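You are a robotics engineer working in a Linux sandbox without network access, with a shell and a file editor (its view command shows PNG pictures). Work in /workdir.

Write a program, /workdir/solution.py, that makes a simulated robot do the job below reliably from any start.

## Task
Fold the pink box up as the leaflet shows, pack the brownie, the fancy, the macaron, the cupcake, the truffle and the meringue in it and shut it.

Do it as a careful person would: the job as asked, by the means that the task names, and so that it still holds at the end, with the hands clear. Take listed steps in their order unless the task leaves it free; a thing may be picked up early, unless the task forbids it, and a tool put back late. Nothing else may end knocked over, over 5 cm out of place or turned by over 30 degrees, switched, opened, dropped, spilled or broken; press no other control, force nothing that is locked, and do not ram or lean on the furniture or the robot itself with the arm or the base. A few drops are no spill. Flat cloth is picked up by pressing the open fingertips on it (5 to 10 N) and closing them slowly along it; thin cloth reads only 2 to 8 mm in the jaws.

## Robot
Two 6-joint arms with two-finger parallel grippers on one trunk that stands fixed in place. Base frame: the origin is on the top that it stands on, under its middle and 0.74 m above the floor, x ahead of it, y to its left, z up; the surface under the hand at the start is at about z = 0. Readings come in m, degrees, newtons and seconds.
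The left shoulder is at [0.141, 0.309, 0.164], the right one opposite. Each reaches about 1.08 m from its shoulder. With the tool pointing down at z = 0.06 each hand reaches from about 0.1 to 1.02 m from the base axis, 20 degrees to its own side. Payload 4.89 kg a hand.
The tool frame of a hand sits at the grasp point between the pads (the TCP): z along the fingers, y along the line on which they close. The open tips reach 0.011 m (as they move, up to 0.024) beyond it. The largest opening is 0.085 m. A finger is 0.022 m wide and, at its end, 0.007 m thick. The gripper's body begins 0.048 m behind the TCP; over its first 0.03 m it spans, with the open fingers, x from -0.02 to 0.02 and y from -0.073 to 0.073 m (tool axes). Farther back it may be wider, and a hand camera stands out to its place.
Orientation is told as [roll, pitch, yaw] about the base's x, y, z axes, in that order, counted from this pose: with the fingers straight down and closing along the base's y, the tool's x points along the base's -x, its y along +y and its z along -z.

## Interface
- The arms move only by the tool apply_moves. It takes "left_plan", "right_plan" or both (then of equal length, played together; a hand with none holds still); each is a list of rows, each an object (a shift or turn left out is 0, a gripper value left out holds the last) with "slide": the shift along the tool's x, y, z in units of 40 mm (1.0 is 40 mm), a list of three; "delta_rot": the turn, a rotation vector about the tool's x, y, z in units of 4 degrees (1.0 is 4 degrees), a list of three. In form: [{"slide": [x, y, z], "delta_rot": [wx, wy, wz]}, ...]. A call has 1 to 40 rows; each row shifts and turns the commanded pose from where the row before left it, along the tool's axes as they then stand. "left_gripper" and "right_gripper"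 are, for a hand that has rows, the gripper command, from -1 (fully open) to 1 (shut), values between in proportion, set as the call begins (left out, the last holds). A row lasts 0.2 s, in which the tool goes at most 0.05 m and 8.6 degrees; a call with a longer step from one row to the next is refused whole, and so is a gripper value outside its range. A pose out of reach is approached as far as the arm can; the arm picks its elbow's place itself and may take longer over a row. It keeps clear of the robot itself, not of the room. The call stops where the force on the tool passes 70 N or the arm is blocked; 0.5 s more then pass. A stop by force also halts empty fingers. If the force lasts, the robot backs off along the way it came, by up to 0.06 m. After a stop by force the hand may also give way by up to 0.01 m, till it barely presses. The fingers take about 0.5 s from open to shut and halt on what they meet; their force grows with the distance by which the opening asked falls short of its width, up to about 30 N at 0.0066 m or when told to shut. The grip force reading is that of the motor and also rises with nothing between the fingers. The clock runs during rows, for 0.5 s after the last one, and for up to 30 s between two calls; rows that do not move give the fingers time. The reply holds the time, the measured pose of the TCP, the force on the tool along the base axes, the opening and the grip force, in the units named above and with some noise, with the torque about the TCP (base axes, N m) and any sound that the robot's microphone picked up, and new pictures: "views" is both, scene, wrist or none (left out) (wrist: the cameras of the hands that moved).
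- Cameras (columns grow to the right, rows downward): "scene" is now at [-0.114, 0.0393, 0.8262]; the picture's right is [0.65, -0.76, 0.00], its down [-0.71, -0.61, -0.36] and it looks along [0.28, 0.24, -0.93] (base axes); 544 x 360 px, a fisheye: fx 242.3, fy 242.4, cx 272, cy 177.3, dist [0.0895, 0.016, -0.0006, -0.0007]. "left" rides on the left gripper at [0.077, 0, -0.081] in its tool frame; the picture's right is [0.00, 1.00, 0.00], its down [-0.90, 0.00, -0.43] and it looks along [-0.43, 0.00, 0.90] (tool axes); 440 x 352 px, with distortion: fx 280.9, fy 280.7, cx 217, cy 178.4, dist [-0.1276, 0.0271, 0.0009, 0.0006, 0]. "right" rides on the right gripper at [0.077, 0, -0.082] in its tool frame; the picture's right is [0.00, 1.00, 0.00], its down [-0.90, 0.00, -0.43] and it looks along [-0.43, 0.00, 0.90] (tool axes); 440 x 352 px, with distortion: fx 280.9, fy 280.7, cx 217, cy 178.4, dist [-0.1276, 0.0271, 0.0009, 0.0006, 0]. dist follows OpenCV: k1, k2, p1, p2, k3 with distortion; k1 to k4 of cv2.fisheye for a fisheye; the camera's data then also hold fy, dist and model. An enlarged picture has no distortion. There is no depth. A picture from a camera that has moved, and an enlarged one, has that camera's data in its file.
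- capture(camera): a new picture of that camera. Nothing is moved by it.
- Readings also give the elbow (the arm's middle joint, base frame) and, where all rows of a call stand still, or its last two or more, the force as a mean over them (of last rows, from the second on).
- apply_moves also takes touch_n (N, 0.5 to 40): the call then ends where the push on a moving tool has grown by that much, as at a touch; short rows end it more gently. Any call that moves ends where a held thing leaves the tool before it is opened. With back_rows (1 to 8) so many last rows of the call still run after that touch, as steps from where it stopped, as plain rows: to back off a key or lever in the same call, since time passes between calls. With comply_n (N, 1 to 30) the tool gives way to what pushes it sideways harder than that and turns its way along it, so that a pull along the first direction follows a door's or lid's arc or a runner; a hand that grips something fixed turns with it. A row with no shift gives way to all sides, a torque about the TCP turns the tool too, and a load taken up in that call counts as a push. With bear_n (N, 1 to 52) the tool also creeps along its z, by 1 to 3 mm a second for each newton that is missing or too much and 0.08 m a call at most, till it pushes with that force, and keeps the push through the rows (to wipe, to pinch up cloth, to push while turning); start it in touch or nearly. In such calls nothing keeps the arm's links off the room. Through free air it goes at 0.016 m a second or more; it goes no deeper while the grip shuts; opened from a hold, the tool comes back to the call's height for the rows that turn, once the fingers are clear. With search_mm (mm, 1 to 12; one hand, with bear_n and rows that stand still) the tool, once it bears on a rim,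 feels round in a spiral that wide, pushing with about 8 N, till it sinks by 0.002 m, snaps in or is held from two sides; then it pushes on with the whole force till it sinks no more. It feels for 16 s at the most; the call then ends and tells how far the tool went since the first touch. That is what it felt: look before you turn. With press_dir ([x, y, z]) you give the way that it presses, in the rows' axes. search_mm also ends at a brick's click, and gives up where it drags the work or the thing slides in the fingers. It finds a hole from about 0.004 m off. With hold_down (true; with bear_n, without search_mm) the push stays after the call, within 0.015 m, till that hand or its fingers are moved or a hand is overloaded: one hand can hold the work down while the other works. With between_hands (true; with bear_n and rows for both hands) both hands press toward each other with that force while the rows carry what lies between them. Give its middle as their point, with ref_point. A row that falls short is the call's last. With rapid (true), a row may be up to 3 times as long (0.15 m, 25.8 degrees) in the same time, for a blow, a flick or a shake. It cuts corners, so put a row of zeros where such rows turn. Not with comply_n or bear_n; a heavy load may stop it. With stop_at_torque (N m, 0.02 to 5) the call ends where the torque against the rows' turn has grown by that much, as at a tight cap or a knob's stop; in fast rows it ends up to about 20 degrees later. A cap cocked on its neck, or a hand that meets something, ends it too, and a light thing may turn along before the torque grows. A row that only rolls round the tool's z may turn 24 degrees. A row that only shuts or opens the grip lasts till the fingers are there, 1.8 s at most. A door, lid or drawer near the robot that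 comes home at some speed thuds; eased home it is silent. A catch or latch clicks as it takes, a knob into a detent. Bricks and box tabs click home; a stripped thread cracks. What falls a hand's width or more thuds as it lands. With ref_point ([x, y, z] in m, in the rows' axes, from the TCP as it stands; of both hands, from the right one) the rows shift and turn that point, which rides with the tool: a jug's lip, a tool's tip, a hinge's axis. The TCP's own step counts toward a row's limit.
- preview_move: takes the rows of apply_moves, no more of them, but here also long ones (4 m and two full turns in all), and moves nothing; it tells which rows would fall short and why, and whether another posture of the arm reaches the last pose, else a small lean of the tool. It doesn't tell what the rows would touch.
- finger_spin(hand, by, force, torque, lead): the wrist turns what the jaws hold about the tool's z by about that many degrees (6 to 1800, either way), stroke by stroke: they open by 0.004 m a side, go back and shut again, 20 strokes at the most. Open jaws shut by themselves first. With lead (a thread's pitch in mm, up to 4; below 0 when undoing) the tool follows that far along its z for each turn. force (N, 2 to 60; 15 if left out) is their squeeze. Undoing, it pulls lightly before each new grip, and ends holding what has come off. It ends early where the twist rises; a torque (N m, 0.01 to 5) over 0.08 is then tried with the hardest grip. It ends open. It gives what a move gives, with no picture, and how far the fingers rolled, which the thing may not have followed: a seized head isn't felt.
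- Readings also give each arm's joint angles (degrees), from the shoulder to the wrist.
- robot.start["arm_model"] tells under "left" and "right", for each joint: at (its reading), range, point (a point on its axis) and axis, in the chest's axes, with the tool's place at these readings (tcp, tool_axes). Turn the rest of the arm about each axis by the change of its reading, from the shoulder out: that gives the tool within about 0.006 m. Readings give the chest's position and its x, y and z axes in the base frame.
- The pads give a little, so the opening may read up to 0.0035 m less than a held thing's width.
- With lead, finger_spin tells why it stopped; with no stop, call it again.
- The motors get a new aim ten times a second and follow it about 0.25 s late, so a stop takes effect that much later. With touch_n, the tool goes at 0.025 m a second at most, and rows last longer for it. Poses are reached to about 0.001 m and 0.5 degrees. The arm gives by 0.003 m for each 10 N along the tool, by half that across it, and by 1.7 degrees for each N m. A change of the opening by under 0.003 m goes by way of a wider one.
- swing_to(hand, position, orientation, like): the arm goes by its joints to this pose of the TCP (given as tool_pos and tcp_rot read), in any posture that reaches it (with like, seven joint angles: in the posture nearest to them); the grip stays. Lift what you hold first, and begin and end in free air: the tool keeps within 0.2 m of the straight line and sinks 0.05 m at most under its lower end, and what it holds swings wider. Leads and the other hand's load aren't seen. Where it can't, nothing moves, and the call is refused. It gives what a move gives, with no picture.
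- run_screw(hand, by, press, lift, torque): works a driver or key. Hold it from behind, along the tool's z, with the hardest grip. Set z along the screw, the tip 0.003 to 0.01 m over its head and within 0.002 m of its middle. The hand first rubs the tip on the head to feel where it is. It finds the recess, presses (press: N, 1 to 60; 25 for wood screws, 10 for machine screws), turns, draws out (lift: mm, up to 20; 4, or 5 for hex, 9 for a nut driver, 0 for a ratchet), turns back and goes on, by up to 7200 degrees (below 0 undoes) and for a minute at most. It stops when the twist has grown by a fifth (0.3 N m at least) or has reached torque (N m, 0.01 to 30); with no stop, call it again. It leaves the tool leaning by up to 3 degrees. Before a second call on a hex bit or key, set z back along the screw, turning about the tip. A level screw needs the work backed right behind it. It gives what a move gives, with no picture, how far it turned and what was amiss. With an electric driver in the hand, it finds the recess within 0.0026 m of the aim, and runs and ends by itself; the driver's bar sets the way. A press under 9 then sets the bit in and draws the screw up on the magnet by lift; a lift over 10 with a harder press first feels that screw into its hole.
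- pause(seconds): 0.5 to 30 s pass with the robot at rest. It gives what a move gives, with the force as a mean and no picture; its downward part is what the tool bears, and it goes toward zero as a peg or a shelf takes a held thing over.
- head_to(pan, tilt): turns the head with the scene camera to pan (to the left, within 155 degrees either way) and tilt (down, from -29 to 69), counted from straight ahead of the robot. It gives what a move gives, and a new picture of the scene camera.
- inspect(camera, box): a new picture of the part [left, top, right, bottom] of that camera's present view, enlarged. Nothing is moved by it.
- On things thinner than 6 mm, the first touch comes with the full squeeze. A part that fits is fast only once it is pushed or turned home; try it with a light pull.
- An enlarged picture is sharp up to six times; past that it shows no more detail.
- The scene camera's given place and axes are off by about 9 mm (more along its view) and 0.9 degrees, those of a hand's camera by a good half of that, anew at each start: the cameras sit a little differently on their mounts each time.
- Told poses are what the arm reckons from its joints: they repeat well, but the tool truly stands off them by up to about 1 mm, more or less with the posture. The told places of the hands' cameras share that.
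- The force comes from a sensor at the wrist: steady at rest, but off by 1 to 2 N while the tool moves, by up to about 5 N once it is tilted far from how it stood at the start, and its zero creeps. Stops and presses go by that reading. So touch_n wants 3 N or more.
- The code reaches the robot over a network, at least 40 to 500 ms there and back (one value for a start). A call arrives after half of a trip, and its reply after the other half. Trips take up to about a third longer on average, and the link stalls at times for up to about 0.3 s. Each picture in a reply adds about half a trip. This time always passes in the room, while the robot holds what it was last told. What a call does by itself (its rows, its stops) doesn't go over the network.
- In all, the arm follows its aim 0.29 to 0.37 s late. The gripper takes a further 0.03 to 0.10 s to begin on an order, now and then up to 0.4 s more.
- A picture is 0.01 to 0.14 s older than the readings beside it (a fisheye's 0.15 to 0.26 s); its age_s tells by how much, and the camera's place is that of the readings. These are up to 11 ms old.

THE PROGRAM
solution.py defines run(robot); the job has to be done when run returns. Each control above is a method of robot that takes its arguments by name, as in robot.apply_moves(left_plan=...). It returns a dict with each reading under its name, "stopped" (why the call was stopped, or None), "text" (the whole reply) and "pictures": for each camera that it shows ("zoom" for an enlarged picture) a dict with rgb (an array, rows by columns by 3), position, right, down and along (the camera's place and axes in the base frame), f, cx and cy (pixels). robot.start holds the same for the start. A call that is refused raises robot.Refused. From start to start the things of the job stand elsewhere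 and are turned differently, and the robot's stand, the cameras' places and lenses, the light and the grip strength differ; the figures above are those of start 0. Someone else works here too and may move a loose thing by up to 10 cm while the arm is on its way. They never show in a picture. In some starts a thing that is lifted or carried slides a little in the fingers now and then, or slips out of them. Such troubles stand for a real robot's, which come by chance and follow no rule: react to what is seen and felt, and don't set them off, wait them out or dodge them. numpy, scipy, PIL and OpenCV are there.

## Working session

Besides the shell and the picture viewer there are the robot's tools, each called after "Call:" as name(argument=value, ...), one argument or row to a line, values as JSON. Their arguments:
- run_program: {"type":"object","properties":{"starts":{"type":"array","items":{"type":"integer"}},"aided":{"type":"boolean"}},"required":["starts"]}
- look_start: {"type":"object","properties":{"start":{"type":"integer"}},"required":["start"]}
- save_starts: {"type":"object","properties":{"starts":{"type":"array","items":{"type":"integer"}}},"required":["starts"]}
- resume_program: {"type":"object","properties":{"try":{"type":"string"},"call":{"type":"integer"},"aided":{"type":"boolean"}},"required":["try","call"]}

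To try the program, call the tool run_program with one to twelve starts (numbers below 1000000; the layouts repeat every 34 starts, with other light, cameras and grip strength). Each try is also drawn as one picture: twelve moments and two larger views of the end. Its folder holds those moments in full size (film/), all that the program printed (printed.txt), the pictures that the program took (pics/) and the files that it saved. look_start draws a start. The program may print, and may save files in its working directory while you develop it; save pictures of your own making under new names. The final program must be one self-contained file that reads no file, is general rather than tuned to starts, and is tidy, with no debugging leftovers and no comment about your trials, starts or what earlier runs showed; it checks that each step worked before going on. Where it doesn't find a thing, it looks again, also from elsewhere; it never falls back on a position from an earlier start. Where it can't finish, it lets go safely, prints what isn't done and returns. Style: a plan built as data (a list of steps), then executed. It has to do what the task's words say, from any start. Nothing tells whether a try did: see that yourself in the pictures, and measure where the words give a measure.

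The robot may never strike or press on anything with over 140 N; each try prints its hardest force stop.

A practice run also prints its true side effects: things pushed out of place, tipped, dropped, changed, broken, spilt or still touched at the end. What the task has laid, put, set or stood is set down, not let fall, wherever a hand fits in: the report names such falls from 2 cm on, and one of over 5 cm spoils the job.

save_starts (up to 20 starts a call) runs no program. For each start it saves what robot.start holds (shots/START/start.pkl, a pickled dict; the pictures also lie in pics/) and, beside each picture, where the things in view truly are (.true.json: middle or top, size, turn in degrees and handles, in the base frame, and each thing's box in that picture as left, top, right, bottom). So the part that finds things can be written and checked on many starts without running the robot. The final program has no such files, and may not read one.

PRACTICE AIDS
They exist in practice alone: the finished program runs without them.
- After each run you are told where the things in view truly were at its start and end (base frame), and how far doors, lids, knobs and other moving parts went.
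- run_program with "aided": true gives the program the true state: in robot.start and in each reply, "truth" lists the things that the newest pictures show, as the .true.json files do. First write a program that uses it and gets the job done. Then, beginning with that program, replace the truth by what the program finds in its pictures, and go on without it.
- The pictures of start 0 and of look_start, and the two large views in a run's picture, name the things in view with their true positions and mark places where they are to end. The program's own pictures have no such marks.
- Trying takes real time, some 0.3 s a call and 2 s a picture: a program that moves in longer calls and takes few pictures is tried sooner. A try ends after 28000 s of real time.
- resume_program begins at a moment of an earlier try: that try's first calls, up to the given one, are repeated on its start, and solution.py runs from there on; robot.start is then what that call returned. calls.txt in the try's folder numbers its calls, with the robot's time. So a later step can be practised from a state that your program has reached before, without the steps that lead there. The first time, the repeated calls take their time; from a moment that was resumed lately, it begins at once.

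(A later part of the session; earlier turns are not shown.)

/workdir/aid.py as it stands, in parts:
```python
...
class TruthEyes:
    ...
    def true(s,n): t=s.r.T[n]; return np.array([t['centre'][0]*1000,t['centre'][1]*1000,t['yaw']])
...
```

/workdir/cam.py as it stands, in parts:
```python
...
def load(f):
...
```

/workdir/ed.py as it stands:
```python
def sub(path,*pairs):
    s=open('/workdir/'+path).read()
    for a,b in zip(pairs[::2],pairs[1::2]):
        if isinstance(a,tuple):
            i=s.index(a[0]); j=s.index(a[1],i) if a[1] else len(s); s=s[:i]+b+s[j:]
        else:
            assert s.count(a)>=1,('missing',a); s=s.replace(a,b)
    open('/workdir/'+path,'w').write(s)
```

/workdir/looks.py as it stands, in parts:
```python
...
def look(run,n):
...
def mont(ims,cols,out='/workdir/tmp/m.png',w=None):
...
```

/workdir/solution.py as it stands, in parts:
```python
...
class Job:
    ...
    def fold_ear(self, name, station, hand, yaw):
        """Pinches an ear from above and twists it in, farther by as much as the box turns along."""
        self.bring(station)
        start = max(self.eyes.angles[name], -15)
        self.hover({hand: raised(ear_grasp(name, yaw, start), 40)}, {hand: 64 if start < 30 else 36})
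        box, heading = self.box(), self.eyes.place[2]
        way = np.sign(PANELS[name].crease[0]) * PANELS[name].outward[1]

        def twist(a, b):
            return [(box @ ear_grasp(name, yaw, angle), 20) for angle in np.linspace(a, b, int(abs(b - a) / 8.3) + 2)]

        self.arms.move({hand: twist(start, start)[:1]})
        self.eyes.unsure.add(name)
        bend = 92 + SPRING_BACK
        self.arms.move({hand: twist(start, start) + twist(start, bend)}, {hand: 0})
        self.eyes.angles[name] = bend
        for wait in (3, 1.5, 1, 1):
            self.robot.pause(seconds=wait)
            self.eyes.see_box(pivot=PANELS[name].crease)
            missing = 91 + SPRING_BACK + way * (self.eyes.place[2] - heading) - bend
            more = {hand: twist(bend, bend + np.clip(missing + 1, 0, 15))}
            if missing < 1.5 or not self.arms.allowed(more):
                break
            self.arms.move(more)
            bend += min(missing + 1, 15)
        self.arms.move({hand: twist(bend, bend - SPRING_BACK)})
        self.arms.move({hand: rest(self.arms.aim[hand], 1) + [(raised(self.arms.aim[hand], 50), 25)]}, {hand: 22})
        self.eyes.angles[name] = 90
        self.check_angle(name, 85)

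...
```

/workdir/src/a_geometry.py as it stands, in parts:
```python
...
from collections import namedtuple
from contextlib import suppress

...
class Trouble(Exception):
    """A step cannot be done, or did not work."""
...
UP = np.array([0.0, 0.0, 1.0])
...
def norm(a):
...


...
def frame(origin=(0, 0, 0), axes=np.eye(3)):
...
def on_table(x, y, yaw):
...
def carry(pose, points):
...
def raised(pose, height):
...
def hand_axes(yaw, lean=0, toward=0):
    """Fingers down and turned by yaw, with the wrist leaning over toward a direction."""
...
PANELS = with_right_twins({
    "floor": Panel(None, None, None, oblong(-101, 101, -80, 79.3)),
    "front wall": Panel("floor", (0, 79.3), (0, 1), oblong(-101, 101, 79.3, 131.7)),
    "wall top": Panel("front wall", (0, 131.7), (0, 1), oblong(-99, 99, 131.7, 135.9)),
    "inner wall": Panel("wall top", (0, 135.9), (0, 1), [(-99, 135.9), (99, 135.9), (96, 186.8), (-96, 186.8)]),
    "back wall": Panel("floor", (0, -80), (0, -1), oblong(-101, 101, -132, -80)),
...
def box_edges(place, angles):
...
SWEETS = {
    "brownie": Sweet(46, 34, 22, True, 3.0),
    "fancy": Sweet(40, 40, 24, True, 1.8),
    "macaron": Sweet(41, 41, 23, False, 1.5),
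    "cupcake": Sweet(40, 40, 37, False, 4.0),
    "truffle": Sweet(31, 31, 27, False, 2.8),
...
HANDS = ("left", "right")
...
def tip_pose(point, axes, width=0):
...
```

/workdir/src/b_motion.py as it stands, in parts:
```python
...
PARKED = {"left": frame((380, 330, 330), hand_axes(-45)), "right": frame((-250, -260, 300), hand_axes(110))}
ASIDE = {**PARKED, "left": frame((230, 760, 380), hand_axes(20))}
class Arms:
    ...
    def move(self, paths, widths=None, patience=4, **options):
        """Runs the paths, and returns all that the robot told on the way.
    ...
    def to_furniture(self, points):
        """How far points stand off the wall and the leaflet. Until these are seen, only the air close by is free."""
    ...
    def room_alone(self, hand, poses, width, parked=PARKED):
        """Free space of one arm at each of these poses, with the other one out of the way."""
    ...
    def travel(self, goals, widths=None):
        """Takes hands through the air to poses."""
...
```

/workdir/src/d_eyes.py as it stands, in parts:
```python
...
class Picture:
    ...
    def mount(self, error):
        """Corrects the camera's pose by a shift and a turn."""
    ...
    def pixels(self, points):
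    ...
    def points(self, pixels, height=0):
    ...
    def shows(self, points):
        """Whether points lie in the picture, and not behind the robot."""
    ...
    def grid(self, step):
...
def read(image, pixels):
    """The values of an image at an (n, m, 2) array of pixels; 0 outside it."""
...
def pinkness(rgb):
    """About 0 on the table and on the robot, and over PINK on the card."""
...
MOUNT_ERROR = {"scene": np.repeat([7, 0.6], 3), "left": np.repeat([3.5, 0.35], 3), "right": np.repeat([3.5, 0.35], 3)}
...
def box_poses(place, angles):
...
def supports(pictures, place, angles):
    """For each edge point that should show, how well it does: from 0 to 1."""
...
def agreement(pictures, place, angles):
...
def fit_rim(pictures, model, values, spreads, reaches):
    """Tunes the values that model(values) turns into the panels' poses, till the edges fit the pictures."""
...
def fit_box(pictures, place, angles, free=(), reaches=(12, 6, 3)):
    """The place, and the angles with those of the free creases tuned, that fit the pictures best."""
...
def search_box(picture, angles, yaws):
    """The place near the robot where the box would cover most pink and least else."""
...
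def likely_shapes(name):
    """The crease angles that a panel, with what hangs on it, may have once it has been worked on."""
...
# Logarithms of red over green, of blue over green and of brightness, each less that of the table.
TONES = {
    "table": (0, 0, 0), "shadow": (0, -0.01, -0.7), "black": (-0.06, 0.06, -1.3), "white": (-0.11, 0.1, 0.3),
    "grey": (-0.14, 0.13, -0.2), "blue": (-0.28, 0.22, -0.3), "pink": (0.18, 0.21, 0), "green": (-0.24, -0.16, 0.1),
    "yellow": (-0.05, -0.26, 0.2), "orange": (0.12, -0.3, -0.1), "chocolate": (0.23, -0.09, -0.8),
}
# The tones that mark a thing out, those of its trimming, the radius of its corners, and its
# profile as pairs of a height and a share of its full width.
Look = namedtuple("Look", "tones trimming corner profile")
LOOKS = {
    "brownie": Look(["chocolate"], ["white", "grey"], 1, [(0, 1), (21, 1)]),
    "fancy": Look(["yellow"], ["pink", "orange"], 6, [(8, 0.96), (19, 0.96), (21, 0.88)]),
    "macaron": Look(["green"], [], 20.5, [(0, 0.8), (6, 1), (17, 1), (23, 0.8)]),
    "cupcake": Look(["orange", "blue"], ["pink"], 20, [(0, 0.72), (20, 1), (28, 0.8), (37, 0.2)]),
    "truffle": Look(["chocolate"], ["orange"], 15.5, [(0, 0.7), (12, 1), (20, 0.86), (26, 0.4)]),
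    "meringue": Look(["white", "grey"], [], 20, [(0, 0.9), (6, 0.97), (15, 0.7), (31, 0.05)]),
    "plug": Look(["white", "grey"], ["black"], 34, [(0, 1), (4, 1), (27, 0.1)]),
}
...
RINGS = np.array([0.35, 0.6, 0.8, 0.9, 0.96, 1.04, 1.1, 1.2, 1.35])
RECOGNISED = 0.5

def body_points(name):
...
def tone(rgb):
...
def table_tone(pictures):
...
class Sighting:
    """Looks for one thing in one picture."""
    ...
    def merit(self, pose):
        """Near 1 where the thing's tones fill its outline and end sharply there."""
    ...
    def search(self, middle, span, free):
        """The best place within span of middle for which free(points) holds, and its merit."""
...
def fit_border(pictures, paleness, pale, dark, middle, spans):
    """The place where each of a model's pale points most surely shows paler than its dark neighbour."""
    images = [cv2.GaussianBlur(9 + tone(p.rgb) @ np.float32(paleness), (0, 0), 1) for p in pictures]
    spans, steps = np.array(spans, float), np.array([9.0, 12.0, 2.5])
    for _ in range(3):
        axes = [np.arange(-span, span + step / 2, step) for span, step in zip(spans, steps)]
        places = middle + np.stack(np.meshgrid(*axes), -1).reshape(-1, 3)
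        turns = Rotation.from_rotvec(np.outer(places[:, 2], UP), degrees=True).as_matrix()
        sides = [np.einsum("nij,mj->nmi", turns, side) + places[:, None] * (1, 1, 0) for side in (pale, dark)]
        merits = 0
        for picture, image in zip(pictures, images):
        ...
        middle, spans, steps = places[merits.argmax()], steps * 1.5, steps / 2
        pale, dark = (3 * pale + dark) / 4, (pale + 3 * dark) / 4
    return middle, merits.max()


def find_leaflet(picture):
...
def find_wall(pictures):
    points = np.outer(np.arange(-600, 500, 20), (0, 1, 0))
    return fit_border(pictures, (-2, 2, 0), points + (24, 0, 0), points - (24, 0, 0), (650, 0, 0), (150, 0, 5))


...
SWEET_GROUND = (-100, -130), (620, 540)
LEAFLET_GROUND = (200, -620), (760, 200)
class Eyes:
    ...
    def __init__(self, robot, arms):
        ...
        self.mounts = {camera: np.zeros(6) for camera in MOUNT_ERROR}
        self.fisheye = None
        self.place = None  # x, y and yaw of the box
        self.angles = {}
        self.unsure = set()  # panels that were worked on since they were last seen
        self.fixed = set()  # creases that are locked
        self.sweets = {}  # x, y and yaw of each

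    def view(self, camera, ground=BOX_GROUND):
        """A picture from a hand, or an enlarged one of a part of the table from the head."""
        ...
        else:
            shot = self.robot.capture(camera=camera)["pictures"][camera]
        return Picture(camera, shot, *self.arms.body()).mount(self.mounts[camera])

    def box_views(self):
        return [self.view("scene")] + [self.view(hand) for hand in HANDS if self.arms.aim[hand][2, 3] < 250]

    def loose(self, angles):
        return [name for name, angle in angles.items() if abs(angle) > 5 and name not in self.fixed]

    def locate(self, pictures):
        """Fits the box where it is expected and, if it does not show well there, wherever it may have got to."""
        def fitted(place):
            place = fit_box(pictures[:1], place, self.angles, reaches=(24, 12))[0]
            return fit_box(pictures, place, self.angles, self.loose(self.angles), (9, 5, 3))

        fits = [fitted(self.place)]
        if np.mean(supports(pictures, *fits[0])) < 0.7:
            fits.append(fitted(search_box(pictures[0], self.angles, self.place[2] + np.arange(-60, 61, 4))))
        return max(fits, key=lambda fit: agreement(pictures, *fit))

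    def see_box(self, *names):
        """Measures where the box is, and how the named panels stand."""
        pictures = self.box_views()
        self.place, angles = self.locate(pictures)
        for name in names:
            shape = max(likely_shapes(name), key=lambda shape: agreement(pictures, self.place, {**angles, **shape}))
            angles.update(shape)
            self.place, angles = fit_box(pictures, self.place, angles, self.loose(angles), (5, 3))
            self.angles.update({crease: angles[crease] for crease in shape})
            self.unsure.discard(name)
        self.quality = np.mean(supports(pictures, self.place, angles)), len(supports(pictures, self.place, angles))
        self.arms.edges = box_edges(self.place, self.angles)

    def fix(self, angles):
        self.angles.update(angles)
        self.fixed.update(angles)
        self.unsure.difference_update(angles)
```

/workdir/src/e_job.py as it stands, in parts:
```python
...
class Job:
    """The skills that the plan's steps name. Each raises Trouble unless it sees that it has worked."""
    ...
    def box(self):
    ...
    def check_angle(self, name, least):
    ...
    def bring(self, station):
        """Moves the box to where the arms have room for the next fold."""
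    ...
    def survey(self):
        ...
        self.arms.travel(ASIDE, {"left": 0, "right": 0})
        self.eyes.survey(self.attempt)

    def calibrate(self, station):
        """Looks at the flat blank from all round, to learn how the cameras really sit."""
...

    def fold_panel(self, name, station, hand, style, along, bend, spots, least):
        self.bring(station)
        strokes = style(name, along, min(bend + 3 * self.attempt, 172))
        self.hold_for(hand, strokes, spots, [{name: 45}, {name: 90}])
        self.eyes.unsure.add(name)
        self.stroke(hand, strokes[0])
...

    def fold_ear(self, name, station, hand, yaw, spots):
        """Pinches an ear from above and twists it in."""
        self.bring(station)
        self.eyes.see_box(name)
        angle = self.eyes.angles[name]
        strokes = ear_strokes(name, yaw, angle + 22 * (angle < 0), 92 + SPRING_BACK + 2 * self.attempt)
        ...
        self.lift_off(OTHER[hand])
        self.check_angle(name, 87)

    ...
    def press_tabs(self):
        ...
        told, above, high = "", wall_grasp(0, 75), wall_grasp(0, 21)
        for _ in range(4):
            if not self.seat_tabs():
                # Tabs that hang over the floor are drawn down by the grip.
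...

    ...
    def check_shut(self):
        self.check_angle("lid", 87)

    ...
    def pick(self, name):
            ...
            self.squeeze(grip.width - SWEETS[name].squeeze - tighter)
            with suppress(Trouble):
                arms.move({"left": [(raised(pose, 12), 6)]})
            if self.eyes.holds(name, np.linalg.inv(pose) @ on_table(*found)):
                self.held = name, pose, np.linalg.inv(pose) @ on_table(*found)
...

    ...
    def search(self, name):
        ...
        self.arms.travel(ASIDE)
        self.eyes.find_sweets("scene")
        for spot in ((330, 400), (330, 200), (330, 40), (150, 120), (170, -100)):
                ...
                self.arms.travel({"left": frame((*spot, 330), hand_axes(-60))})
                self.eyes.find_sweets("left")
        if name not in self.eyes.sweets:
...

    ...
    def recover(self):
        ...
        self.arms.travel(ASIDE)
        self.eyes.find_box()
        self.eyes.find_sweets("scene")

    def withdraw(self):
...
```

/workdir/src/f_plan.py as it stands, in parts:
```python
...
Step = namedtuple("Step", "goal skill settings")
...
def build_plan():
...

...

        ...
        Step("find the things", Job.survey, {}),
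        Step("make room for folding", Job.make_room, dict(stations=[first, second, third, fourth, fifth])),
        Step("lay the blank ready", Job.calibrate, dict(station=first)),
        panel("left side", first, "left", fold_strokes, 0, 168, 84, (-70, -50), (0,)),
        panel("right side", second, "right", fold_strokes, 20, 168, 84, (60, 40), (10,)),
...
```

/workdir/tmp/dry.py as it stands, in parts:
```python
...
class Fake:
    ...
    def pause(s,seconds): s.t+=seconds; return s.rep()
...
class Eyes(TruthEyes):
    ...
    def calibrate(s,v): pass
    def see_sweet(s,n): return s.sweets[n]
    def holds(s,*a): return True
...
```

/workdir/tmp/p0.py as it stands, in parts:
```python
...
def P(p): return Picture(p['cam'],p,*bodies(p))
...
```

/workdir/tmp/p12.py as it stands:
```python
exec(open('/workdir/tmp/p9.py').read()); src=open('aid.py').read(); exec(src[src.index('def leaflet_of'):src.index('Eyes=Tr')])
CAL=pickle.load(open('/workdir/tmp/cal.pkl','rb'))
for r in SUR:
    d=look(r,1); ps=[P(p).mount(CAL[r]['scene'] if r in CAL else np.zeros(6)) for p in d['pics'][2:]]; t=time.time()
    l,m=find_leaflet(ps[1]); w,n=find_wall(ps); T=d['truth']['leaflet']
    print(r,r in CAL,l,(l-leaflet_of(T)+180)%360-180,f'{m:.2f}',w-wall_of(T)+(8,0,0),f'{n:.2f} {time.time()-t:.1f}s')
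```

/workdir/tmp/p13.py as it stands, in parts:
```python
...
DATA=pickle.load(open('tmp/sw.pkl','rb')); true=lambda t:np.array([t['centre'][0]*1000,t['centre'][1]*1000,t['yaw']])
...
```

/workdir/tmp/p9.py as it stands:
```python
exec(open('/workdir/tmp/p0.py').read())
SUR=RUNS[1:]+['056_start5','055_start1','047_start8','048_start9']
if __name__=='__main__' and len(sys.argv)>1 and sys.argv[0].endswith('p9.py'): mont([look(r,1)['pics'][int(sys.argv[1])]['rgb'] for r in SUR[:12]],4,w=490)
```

View /workdir/tmp/m.png

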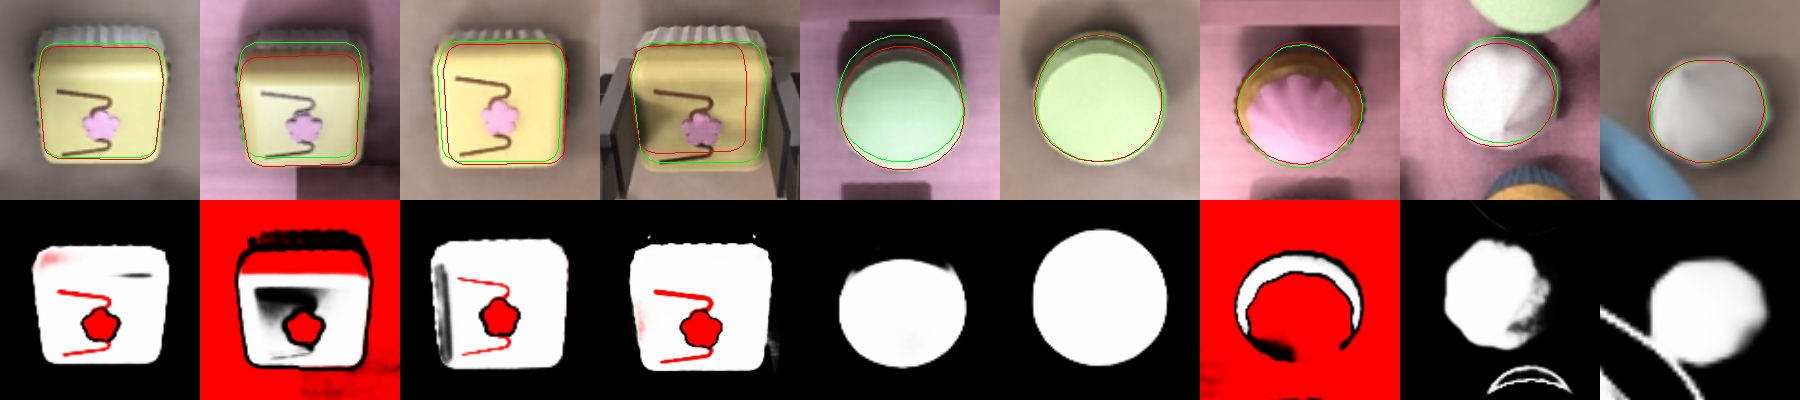

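```bash
cd /workdir && export OMP_NUM_THREADS=1 && cat > tmp/p15.py <<'E'
exec(open('/workdir/tmp/p13.py').read()); np.set_printoptions(precision=2)
for d in DATA:
    if d['cal'] and d['name'] in('fancy','meringue') and d['run'][9:] in('12','13','21') and d['tag']=='sweet' or d['tag']=='survey' and d['run'][9:] in ('21','14','13') :
        p=P(d['p']).mount(d['cal'][d['p']['cam']]); g=p.grid(8); c=read(p.rgb,g); ok=p.shows(p.points(g)); pk=pinkness(c)>PINK; n=d['name'] or 'fancy'
        q=np.multiply(d['truth'][n]['centre'],1000)+UP*8+np.random.uniform(-1,1,(150,3))*(12,12,0)
        print(d['run'][9:],d['i'],n,'table',(ok&~pk).sum(),np.median(tone(c[ok&~pk]),0)-d['ref'],'card',(ok&pk).sum(),np.median(tone(c[ok&pk]),0)-d['ref'] if (ok&pk).sum()>50 else '','sweet',np.median(tone(read(p.rgb,p.pixels(q)[None])[0]),0)-d['ref'])
for r,x in (('056_start13',612),('056_start19',578)):
    p=P(look(r,1)['pics'][3]); xs=np.arange(x-90,x+100,15); T=tone(read(cv2.blur(p.rgb,(9,1)),p.pixels(np.array([(v,-550,0) for v in xs]))[None])[0]); print(xs-x);print(T[:,1]-T[:,0]);print(T[:,2])
E
python3 tmp/p15.py
```

```text
12 51 fancy table 1729 [-0.   -0.    0.01] card 3  sweet [-0.04 -0.25  0.3 ]
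12 54 fancy table 363 [-0.01  0.   -0.22] card 1180 [ 0.18  0.16 -0.01] sweet [-0.06 -0.11  0.36]
12 74 meringue table 1851 [-0.01  0.01 -0.09] card 0  sweet [-0.08  0.06  0.2 ]
12 78 meringue table 657 [ 0.01 -0.01 -0.32] card 1154 [ 0.21  0.16 -0.24] sweet [-0.06  0.07  0.18]
13 1 fancy table 3003 [-0.01  0.01  0.06] card 298 [0.16 0.16 0.28] sweet [-0.02 -0.28  0.18]
13 57 fancy table 1787 [-0.01  0.01  0.11] card 3  sweet [-0.08 -0.24  0.46]
13 61 fancy table 339 [ 0.02 -0.   -0.47] card 1173 [0.18 0.17 0.1 ] sweet [-0.06 -0.15  0.41]
13 78 meringue table 1763 [-0.    0.    0.07] card 26  sweet [-0.1   0.08  0.51]
13 82 meringue table 682 [ 0.03 -0.01 -0.17] card 1056 [0.19 0.17 0.05] sweet [-0.08  0.09  0.44]
14 1 fancy table 2986 [-0.01  0.01  0.07] card 377 [0.14 0.15 0.27] sweet [-0.1  -0.23  0.31]
21 1 fancy table 3155 [-0.01  0.01  0.05] card 186 [0.15 0.16 0.26] sweet [-0.15 -0.17  0.42]
21 56 fancy table 1777 [-0.02  0.01  0.  ] card 3  sweet [-0.04 -0.25  0.2 ]
21 64 fancy table 1463 [-0.01  0.01 -0.05] card 4  sweet [-0.03 -0.29 -0.17]
21 67 fancy table 1818 [-0.01  0.    0.08] card 17  sweet [-0.09 -0.22  0.38]
21 68 fancy table 1903 [-0.01  0.    0.04] card 4  sweet [-0.08 -0.22  0.37]
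21 72 fancy table 364 [ 0.03 -0.01 -0.56] card 1253 [ 0.19  0.16 -0.07] sweet [-0.05 -0.17  0.16]
21 88 meringue table 1895 [-0.01  0.    0.  ] card 0  sweet [-0.12  0.06  0.43]
21 94 meringue table 721 [ 0.02 -0.02 -0.3 ] card 1137 [ 0.2   0.16 -0.13] sweet [-0.09  0.07  0.39]
[-90 -75 -60 -45 -30 -15   0  15  30  45  60  75  90]
[-0.13 -0.13 -0.12 -0.13 -0.13 -0.13 -0.12  0.08  0.08  0.08  0.08  0.08  0.08]
[4.64 4.65 4.67 4.7  4.7  4.74 4.66 4.91 5.11 5.16 5.19 5.21 5.22]
[-90 -75 -60 -45 -30 -15   0  15  30  45  60  75  90]
[-0.34 -0.35 -0.37 -0.34 -0.26 -0.2  -0.17 -0.16 -0.17 -0.25 -0.28 -0.29 -0.16]
[4.5  4.42 4.35 4.35 4.76 5.11 5.32 5.35 5.4  5.26 5.23 5.18 5.41]
```

```bash
cd /workdir && export OMP_NUM_THREADS=1 && cat > tmp/p16.py <<'E'
exec(open('/workdir/tmp/p9.py').read()); CAL=pickle.load(open('/workdir/tmp/cal.pkl','rb')); ims=[]
for r in ('056_start13','056_start19','056_start3'):
    d=look(r,1); ps=[P(p).mount(CAL[r]['scene']) for p in d['pics'][2:]]; w,n=find_wall(ps); p=ps[0]; im=np.uint8(p.rgb)
    for q in p.pixels(carry(on_table(*w),np.outer(np.arange(-600, 500, 20), (0, 1, 0)))): cv2.circle(im,tuple(map(int,q)),2,(255,0,0),-1)
    ims.append(im[:330])
ims.append(look('056_start0',53)['pics'][0]['rgb'][:330])
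mont(ims,4,w=440)
E
python3 tmp/p16.py
```

```text
(no output)
```

View /workdir/tmp/m.png

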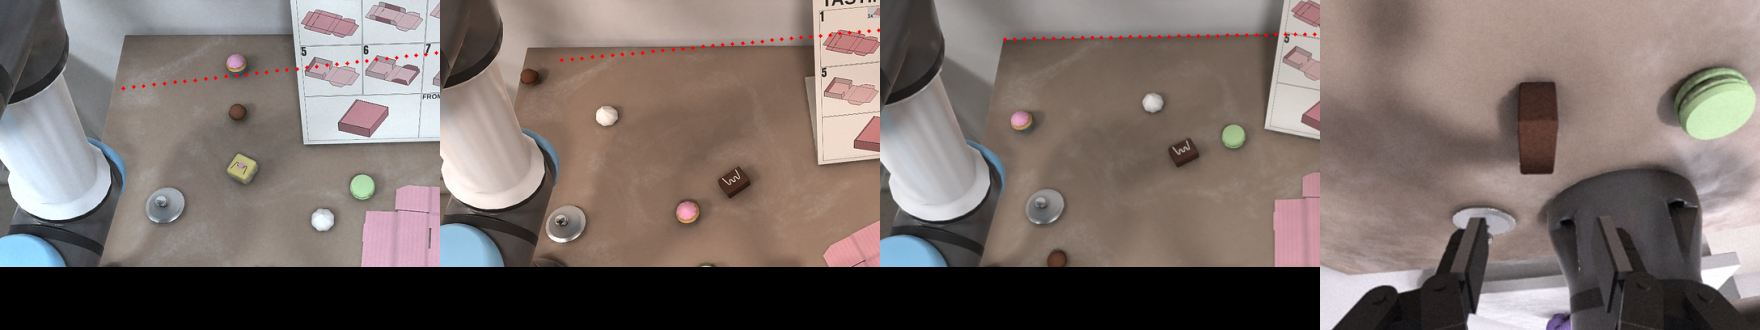

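```bash
cd /workdir && export OMP_NUM_THREADS=1 && python3 - <<'E'
from ed import sub
sub('src/d_eyes.py','(3 * pale + dark) / 4, (pale + 3 * dark) / 4','(5 * pale + dark) / 6, (pale + 5 * dark) / 6',
'points + (24, 0, 0), points - (24, 0, 0), (650, 0, 0), (150, 0, 5)','points + (14, 0, 0), points - (14, 0, 0), (650, 0, 0), (150, 0, 2.5)',
('TONES = {','# The tones that'),'''TONES = {
    "table": (0, 0, 0), "shadow": (0, -0.01, -0.7), "black": (-0.06, 0.06, -1.3), "white": (-0.1, 0.08, 0.35),
    "grey": (-0.14, 0.13, -0.2), "blue": (-0.28, 0.22, -0.3), "pink": (0.18, 0.2, 0), "green": (-0.26, -0.16, 0),
    "mint": (-0.24, -0.05, 0.25), "yellow": (-0.04, -0.26, 0.1), "cream": (-0.1, -0.15, 0.42),
    "orange": (0.12, -0.3, -0.1), "chocolate": (0.23, -0.09, -0.8),
}
''','Look(["yellow"]','Look(["yellow", "cream"]','Look(["green"]','Look(["green", "mint"]')
E
python3 tmp/p12.py | cut -d']' -f3 | tr '\n' ';'; echo
cat > tmp/p17.py <<'E'
exec(open('/workdir/tmp/p13.py').read()); np.set_printoptions(precision=2)
for n in sys.argv[1:]:
    S=[]
    for d in DATA:
        t=d['truth'].get(n)
        if d['cal'] and d['name']==n and t['tilt']<4 and (t['centre'][1]>-.06 or d['tag']=='held'):
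            S.append((Sighting(n,P(d['p']).mount(d['cal']['left']),d['ref']),raised(on_table(*true(t)),t['foot_top_z'][0]*1000)))
    L=LOOKS[n]; v0=np.append(np.ravel(np.multiply(L.profile,(1,20))),L.corner)
    def f(v):
        LOOKS[n]=L._replace(profile=v[:-1].reshape(-1,2)/(1,20),corner=v[-1] if SWEETS[n].cornered else L.corner); b=body_points(n)
        for s,_ in S: s.body=b
        return -np.mean([s.merit(p) for s,p in S])+3e-4*((v-v0)**2).sum()
    v=v0
    for it in range(2):
        r=minimize(f,v,method='Powell',options=dict(xtol=.05,ftol=1e-3)); v=r.x; f(v)
        S=[(s,max([frame((x,y,0))@p for x in(-.5,0,.5) for y in(-.5,0,.5)],key=s.merit)) for s,p in S]
    print(n,len(S),round(f(v0),2),round(f(v),2),LOOKS[n].profile.round(2).tolist(),LOOKS[n].corner)
E
python3 tmp/p17.py brownie fancy macaron & python3 tmp/p17.py cupcake truffle meringue; wait
```

```text
 0.98 [-6.5 27.   0. ; 0.97 [ 6.2 15.  -1.2; 0.99 [12.8 21.   1.9; 0.99 [16. -3.  0.; 0.99 [5.5 3.  0. ; 0.99 [ 0.5 -9.  -3.1; 0.98 [-13.5   3.   -0.6; 0.97 [ 3. -3.  0.; 0.96 [ 0.8 -3.   0. ; 0.78 [ 1.8 -6.  -1.2; 0.89 [ -1. -12.   0.; 0.96 [-3.8 -3.  -1.9; 0.96 [-4.2  3.   0. ;
cupcake 10 -0.92 -0.97 [[-0.39, 0.71], [18.19, 0.99], [28.02, 0.72], [36.82, 0.2]] 20
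truffle 8 -0.87 -1.07 [[-1.8, 0.7], [12.88, 1.07], [22.8, 0.82], [26.0, 0.4]] 15.5
meringue 11 -0.75 -0.87 [[3.43, 0.98], [13.25, 0.89], [15.0, 0.7], [30.76, 0.13]] 20
brownie 9 -0.86 -0.95 [[1.04, 0.98], [22.1, 0.96]] 3.6934894968463694
fancy 24 -0.68 -1.03 [[13.78, 1.07], [23.39, 0.94], [21.0, 0.88]] 7.14475684309259
macaron 16 -0.82 -1.08 [[-0.0, 0.8], [7.46, 1.06], [20.81, 1.01], [23.0, 0.8]] 20.5
```

```bash
cd /workdir && export OMP_NUM_THREADS=1 && python3 - <<'E'
from ed import sub
sub('src/d_eyes.py',('    "brownie": Look','    "plug": Look'),'''    "brownie": Look(["chocolate"], ["white", "grey"], 2, [(0, 1), (21.5, 0.99)]),
    "fancy": Look(["yellow", "cream"], ["pink", "orange"], 7, [(13, 1.04), (23, 0.93)]),
    "macaron": Look(["green", "mint"], [], 20.5, [(0, 0.8), (7, 1.04), (20.5, 1), (23, 0.8)]),
    "cupcake": Look(["orange", "blue"], ["pink"], 20, [(0, 0.71), (18.5, 1), (28, 0.74), (37, 0.2)]),
    "truffle": Look(["chocolate"], ["orange"], 15.5, [(0, 0.72), (13, 1.04), (22.5, 0.82), (26, 0.4)]),
    "meringue": Look(["white", "grey"], [], 20, [(3, 0.98), (13, 0.88), (31, 0.12)]),
''','''    for _ in range(3):
        axes = [np.arange(-span''','''    for _ in range(4):
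        axes = [np.arange(-span''',
('    def box_views','    def loose'),'''    def box_views(self):
        return [self.view("scene")] + [self.view(hand) for hand in HANDS if self.arms.aim[hand][2, 3] < 250]

    def survey(self, pan):
        """Finds the flat blank and all round it with the head's camera."""
        self.fisheye = self.robot.head_to(pan=pan, tilt=68)["pictures"]["scene"]
        picture = self.view("scene")
        self.place = search_box(picture, {}, np.arange(-180, 180, 4))
        self.accept([picture], *self.locate([picture]))
        self.see_surroundings()

    def see_surroundings(self):
        pictures = [self.view("scene", ground) for ground in (SWEET_GROUND, LEAFLET_GROUND)]
        self.tables["scene"] = table_tone(pictures[:1])
        (leaflet, clearly), (wall, plainly) = find_leaflet(pictures[1]), find_wall(pictures)
        if clearly < 0.4 or plainly < 0.15:
            raise Trouble("the leaflet and the wall behind it are not to be seen")
        self.arms.leaflet, self.arms.wall = leaflet - (3, 0, 0), wall + (6, 0, 0)
        self.find_sweets(pictures[0])

    def calibrate(self, views):
        """Finds how the cameras sit from pictures of the flat blank."""
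        def model(values):
            self.mounts = dict(zip(MOUNT_ERROR, values[3:].reshape(3, 6)))
            for picture in pictures:
                picture.mount(self.mounts[picture.camera])
            return box_poses(values[:3], {})

        pictures, earlier = views + [self.view("scene")], self.mounts
        values = fit_rim(pictures, model, np.append(self.place, np.zeros(18)),
                         np.concatenate([(50, 50, 10), *MOUNT_ERROR.values()]), (50, 35, 20, 10, 5, 3, 3))
        model(values)
        if min(supports([picture], values[:3], {}).mean() for picture in pictures) < 0.4:
            self.mounts = earlier
            raise Trouble("the pictures of the blank do not agree")
        self.tables["left"] = table_tone([view for view in views if view.camera == "left"])
        self.accept(pictures, values[:3], {})
        self.see_surroundings()

''',
('    def see_box(self','    def fix('),'''    def accept(self, pictures, place, angles):
        seen = supports(pictures, place, angles)
        self.quality = seen.mean(), len(seen)
        if seen.mean() < 0.4 or seen.sum() < 15:
            raise Trouble("the box does not show as it should")
        self.place = place
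        self.arms.edges = box_edges(place, self.angles)

    def see_box(self, *names):
        """Measures where the box is, and how the named panels stand."""
        pictures = self.box_views()
        place, angles = self.locate(pictures)
        for name in names:
            shape = max(likely_shapes(name, angles), key=lambda shape: agreement(pictures, place, {**angles, **shape}))
            angles.update(shape)
            place, angles = fit_box(pictures, place, angles, self.loose(angles), (5, 3))
            self.angles.update({crease: angles[crease] for crease in shape})
        self.accept(pictures, place, angles)

    def find_box(self):
        """Measures the box anew, with each panel that has been worked on and is not locked."""
        worked = {*self.worked, *self.loose(self.angles)} - self.fixed - {"wall top", "inner wall", "back wall"}
        self.see_box(*(["lid"] if "lid" in worked else [name for name in PANELS if name in worked]))

''',
'''        self.unsure.difference_update(angles)
''','''
    def clear_ground(self, picture, points):
        """Whether points of the table are in plain view: not behind the robot, the leaflet or the wall."""
        sight = np.linspace(points, picture.pose[:3, 3], 40)
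        return picture.shows(points) & (self.arms.to_furniture(sight).min(0) > 0) & (points[:, 0] > -190)

    def find_sweets(self, picture):
        """Notes each thing that the picture shows. What the head does not show counts as lost."""
        middle = picture.points(picture.lens[:2, 2])
        found = {name: Sighting(name, picture, self.table(picture)).search(middle, 520, partial(self.clear_ground, picture))
                 for name in LOOKS}
        if picture.camera == "scene":
            self.sweets = {}
        for name, (place, merit) in found.items():
            if merit > RECOGNISED and not any(m > merit and norm((p - place)[:2]) < 20 for p, m in found.values()):
                self.sweets[name] = place

    def table(self, picture):
        if picture.camera not in self.tables:
            self.tables[picture.camera] = table_tone([picture])
        return self.tables[picture.camera]

    def see_sweet(self, name):
        """Where the left hand's camera shows a sweet, near where it was last; None if it does not."""
        picture = self.view("left")
        sighting = Sighting(name, picture, self.tables["left"])
        place, merit = sighting.search(self.sweets.pop(name), 160, lambda points: self.arms.to_furniture(points) > 0)
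        self.quality = merit, 0
        if merit > RECOGNISED:
            self.sweets[name] = place
        return self.sweets.get(name)

    def holds(self, name, in_hand):
        """Whether a sweet shows in the left hand's fingers, off the table."""
        sighting, pose = Sighting(name, self.view("left"), self.tables["left"]), self.arms.pose("left")
        merit, slip = max((sighting.merit(raised(pose @ frame((x, y, 0)) @ in_hand, -slip)), slip)
                          for slip in range(-2, 20, 2) for x in (-2, 0, 2) for y in range(-6, 7, 2))
        self.quality = merit, slip
        return merit > 0.33 and slip < (pose @ in_hand)[2, 3] - 7
''',
'''        self.unsure = set()  # panels that were worked on since they were last seen
''','''        self.worked = set()  # panels that a hand has been at
''','''        self.fisheye = None
''','''        self.tables = {}  # the table's tone in each camera
        self.fisheye = None
''',('    def table(self, picture)','    def see_sweet'),'','self.table(picture)','self.tables[picture.camera]','RECOGNISED = 0.5','RECOGNISED = 0.48')
sub('src/a_geometry.py','from contextlib import suppress','from functools import partial')
sub('src/e_job.py','eyes.unsure','eyes.worked',
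'''        self.eyes.survey(self.attempt)
''','''        self.eyes.survey(pan=-8 * self.attempt)
''',
('    def calibrate(self','    def fold_panel'),'''    def calibrate(self):
        """Looks at the flat blank from all round, to learn how the cameras really sit."""
        spots = np.array([(x, y) for x in range(-30, 121, 30) for y in range(-10, 111, 30)])
        views = []
        for hand in HANDS:
            for yaw, height in ((0, 170), (90, 75), (180, 170), (270, 75))[::1 if hand == "right" else -1]:
                poses = self.box() @ np.array([tip_pose((*spot, height), hand_axes(yaw)) for spot in spots])
                room = self.arms.room_alone(hand, poses, 0)
                best = (np.minimum(room, 50) - norm(spots - (90, 110)) / 8).argmax()
                if room[best] > 20:
                    self.arms.travel({**PARKED, hand: poses[best]}, {hand: 0})
                    views.append(self.eyes.view(hand))
        if sum(view.camera == "left" for view in views) < 2:
            raise Trouble("no room to look at the blank")
        self.arms.travel(ASIDE)
        self.eyes.calibrate(views)

    def stands(self, name, least):
        """Whether a second look has shown that a fold did work after all."""
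        return self.attempt and self.eyes.angles.get(name, 0) >= least

''',
'''spots, least):
        self.bring(station)''','''spots, least):
        if self.stands(name, least):
            return
        self.bring(station)''',
'''twists it in."""
''','''twists it in."""
        if self.stands(name, 85):
            return
''','check_angle(name, 87)','check_angle(name, 85)','check_angle("lid", 87)','check_angle("lid", 86)',
'''            with suppress(Trouble):
                arms.move({"left": [(raised(pose, 12), 6)]})
''','''            arms.move({"left": [(raised(pose, 15), 6)]})
''','self.eyes.find_sweets("scene")','self.eyes.find_sweets(self.eyes.view("scene", SWEET_GROUND))',
'self.eyes.find_sweets("left")','self.eyes.find_sweets(self.eyes.view("left"))',
'''        self.eyes.find_box()
        self.eyes.find_sweets(self.eyes.view("scene", SWEET_GROUND))
''','''        if self.arms.wall is not None:
            self.eyes.see_surroundings()
            self.eyes.find_box()
''')
sub('src/f_plan.py','''        Step("make room for folding", Job.make_room, dict(stations=[first, second, third, fourth, fifth])),
        Step("lay the blank ready", Job.calibrate, dict(station=first)),
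''','''        Step("measure the blank", Job.calibrate, {}),
        Step("make room for folding", Job.make_room, dict(stations=[first, second, third, fourth, fifth])),
''')
sub('src/d_eyes.py','''            shot = self.robot.capture(camera=camera)["pictures"][camera]
''','''            self.robot.pause(seconds=0.5)
            shot = self.robot.capture(camera=camera)["pictures"][camera]
''')
E
python3 tmp/p12.py | cut -d']' -f3- | cut -c6- | tr '\n' ';'; echo; python3 tmp/p13.py | grep -E "^(H|S f|S m|W f|W m)"; cat tmp/dry.py dry.sh
```

```text
 [-5.4 31.5  0.6] 0.74 0.2s; [ 9.6 13.5 -0.3] 0.69 0.2s; [11.6 21.   1.9] 0.47 0.2s; [17.1 -3.   0.3] 0.68 0.2s; [4.4 3.  0.3] 0.55 0.2s; [ 0.5 -9.  -3.1] 0.25 0.2s; [-13.5   3.   -0.6] 0.50 0.2s; [0.8 1.5 0. ] 0.64 0.2s; [ 0.8 -1.5  0. ] 0.74 0.2s; [ 1.8 -4.5 -1.2] 0.75 0.2s; [  0.1 -12.    0. ] 0.64 0.2s; [-0.4 -1.5 -0.9] 0.62 0.2s; [-6.5  4.5 -0.3] 0.64 0.2s;
H brownie 0.86+ -0.02x -0.02x -0.02x -0.02x -0.02x 0.32x 0.32x 0.32x 0.32x 0.31x 0.47x 0.49x 0.49x 0.49x 0.49x 0.46x 0.47x 0.47x 0.49x 0.47x 0.70+ 0.70+ 0.83+ 0.78+
H cupcake 0.85+ 0.85x 0.91+ 0.97+ 0.99+ 0.92+ 0.90+
H fancy 0.90+ 0.46x 0.45x 0.84+ 0.87+ 0.92+ 0.78+ -0.00x -0.00x -0.00x -0.00x -0.00x 0.94+ 0.94+ 0.73+ 0.83+
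H macaron 0.86+ 0.91+ 0.94+ 0.91+ 1.02+ 1.00+ 1.01+ 0.92+ 0.89+
H meringue 0.31x 0.60+ 0.88+ 0.85+ 0.26x 0.27x 0.71+ 0.79+
H truffle 0.90+ 0.95+ 0.89+ 1.07+ 1.02+
S fancy 0.82/5 0.79/5 0.88/1 0.84/2 0.85/1 0.82/2 0.73/7 0.77/3 0.76/2 0.82/21 0.73/3 0.79/7 0.70/16
S macaron 1.01/3 1.01/2 1.05/1 0.96/3 1.00/2 1.01/2 0.99/5 1.06/0 1.05/1 1.01/19 0.95/4 1.02/5 0.94/13
S meringue 0.92/6 0.93/6 0.97/1 0.90/3 0.80/1 0.96/1 0.91/6 0.95/3 0.92/3 0.93/31 0.92/3 0.96/7 0.88/17
W fancy 12.51:1.00[-0.8 0.1 1. ] 12.54:1.04[-2.7 -1. 0.3] 4.2:1.08[-0.1 -0.8 0.4] 4.7:1.03[ 0.3 -0.3 0.2] 13.57:0.96[-0.3 0. 2.2] 13.61:1.08[-2.8 0.5 0. ] 21.56:1.00[ 0.8 0.3 -0.6] 21.64:1.04[-0.6 -0.7 -0.2] 21.67:1.00[-0.5 -0.9 1.1] 21.68:0.99[-0.3 -0.4 -0.5] 21.72:1.08[-2. 0.1 0.4]
W macaron 12.55:1.11[ 0.2 -1.1 0. ] 12.58:0.90[-2. -0.6 0. ] 13.2:1.17[-1. 1. 0.] 13.5:1.17[-0.8 0.7 0. ] 13.62:1.13[0.8 0. 0. ] 13.66:0.98[-1.1 -0.4 0. ] 21.2:1.16[ 0.1 -0.4 0. ] 21.5:1.13[ 0.2 -0.2 0. ] 21.73:1.13[ 0.1 -0.2 0. ] 21.77:0.94[-0.1 -0.4 0. ]
W meringue 12.74:0.96[-0.4 0.1 0. ] 12.78:0.77[-2.7 1.2 0. ] 13.78:1.02[ 0.2 -0.1 0. ] 13.82:0.80[-1.7 -0.8 0. ] 21.88:1.04[0.4 0.1 0. ] 21.94:0.85[-0.3 -1.8 0. ]
"""kinematic dry run of the whole plan on the saved layouts"""
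import sys,io,contextlib; sys.path.insert(0,'/workdir')
exec(open('/workdir/load.py').read())
exec(open('/workdir/aid.py').read()); T=pickle.load(open('/workdir/tmp/truth.pkl','rb'))
class Fake:
    class Refused(Exception): pass
    def __init__(s,n):
        st=pickle.load(open(f'/workdir/shots/{n}/start.pkl','rb')); s.start=st; s.T=T[n]; s.t=0; s.w={h:85 for h in HANDS}; s.low=np.full(4,999.); s.P=dict(Arms(s).aim)
    def rep(s):
        r={'text':'click click','stopped':None,'time_s':s.t}
        for h,p in s.P.items(): r.update({h+'_tool_pos':p[:3,3]/1000,h+'_tcp_rot':Rotation.from_matrix(p[:3,:3]@FINGERS_DOWN).as_euler('xyz',degrees=True),h+'_opening':max(s.w[h]-1,2)/1000,h+'_wrist_force':[0,0,20],h+'_grasp_force':0})
        return r
    def apply_moves(s,**k):
        n=len(k.get('left_plan') or k['right_plan']); s.t+=n*.2+.85; J=[]
        for h in HANDS:
            if h+'_gripper' in k: s.w[h]=(1-k[h+'_gripper'])*42.5
        for i in range(n):
            for h in HANDS:
                if h+'_plan' in k:
                    r=k[h+'_plan'][i]; assert norm(np.array(r['slide']))<=1.25 and norm(np.array(r['delta_rot']))<=2.15
                    s.P[h]=s.P[h]@frame(np.multiply(r['slide'],40),turn(r['delta_rot'],4))
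            J.append(s.A.joints(s.P))
        c=s.A.clearances(np.array(J),s.w).min(0); c=np.array([c[:2].min(),c[2:4].min(),c[4]])
        if n>1 and np.abs(np.diff(J,axis=0)).max()>90: c[0]=-900-np.abs(np.diff(J,axis=0)).max(0).argmax()
        lf=carry(np.linalg.inv(on_table(*s.A.leaflet)),box_edges(s.E.place,s.E.angles).reshape(-1,3)) if s.A.leaflet else np.array([[-99,0,0]])
        s.low=np.minimum(s.low,[*c,np.maximum(-lf[:,0]+lf[:,2]*.65,np.abs(lf[:,1])-210).min()]); return s.rep()
    def pause(s,seconds): s.t+=seconds; return s.rep()
    def preview_move(s,**k): return {'text':''}
class Eyes(TruthEyes):
    def survey(s,a):
        x=s.r.T['pink box']; s.place=np.array([x['centre'][0]*1000,x['centre'][1]*1000,x['yaw']%360-180]); s.arms.leaflet=leaflet_of(s.r.T['leaflet']); s.arms.wall=wall_of(s.r.T['leaflet']); s.find_sweets(); s.see_box()
    def find_sweets(s,c=None): TruthEyes.find_sweets(s,None); s.sweets.setdefault('truffle',np.array([148,302,0.]))
    def see_box(s,name=None,reach=0,pivot=None):
        if pivot and pivot not in s.packed:
            s.packed.add(pivot); d=12*np.sign(pivot[0]*pivot[1]); p=carry(on_table(*s.place),(*pivot,0)); s.place=np.array([*(p+turn(UP,d)@(np.array([*s.place[:2],0])-p))[:2],s.place[2]+d])
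        if name:
            s.angles[name]={'front wall':44,'lid flap':50}.get(name,90)
            if name.endswith('side'): s.angles.update({name[:-4]+e:-41 for e in ('front ear','back ear')})
        s.arms.edges=box_edges(s.place,s.angles)
    find_box=see_box
    def view(s,h): s.nv=getattr(s,'nv',0)+1
    def calibrate(s,v): pass
    def see_sweet(s,n): return s.sweets[n]
    def holds(s,*a): return True
    def lid_is_shut(s): return True
for n in [int(a) for a in sys.argv[1:]]:
    if n not in T: continue
    R=Fake(n); job=Job(R); R.A=job.arms; R.E=job.eyes; o=[]; t0=time.time()
    for st in build_plan():
        R.low[:]=999; f=io.StringIO(); t1=R.t
        with contextlib.redirect_stdout(f): ok=_co(job,st)
        g=''.join(w[0] for w in st.goal.split()[2:]) if st.goal[:4]=='fold' else st.goal.split()[-1]
        if g not in('things','lbe') and (R.low[:2].min()<22 or R.low[2]<27 or R.low[3]<0 and g[1:]!='fe') or f.getvalue(): o.append(f"{g}{R.low.round().astype(int).tolist()}".replace(' ','')+f.getvalue().partition(':')[2][:45].strip())
        if g=='folding' and R.t>t1: o.append('ASIDE')
        if not ok: o.append('FAILED'); break
    print(n,round(R.t),f'{time.time()-t0:.0f}s v{job.eyes.nv}',*o,flush=True)
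export OMP_NUM_THREADS=1; cd /workdir
(timeout 560 python3 tmp/dry.py 0 1 2 3 4 5 6 7 8 9 10 11 > tmp/a.txt 2>&1 &  timeout 560 python3 tmp/dry.py 12 13 14 15 16 17 18 19 21 22 23 > tmp/b.txt 2>&1; wait); cat tmp/a.txt tmp/b.txt | cut -c1-230
```

```bash
cd /workdir && export OMP_NUM_THREADS=1 && cat > tmp/p18.py <<'E'
exec(open('/workdir/tmp/p9.py').read()); CAL=pickle.load(open('/workdir/tmp/cal.pkl','rb')); ims=[]
for r in ('056_start13','056_start0'):
    d=look(r,1); ps=[P(p).mount(CAL[r]['scene']) for p in d['pics'][2:]]; w,n=find_wall(ps)
    Y,X=np.meshgrid(np.arange(700,-800,-2.),np.arange(760,500,-2.))
    for p in ps:
        im=np.uint8(read(p.rgb,p.pixels(np.stack([X,Y,0*X],-1))))
        for q in carry(on_table(*w),np.outer(np.arange(-600, 500, 20), (0, 1, 0))): cv2.circle(im,(int((700-q[1])/2),int((760-q[0])/2)),1,(255,0,0),-1)
        ims.append(im)
mont(ims,2)
E
python3 tmp/p18.py
```

```text
(no output)
```

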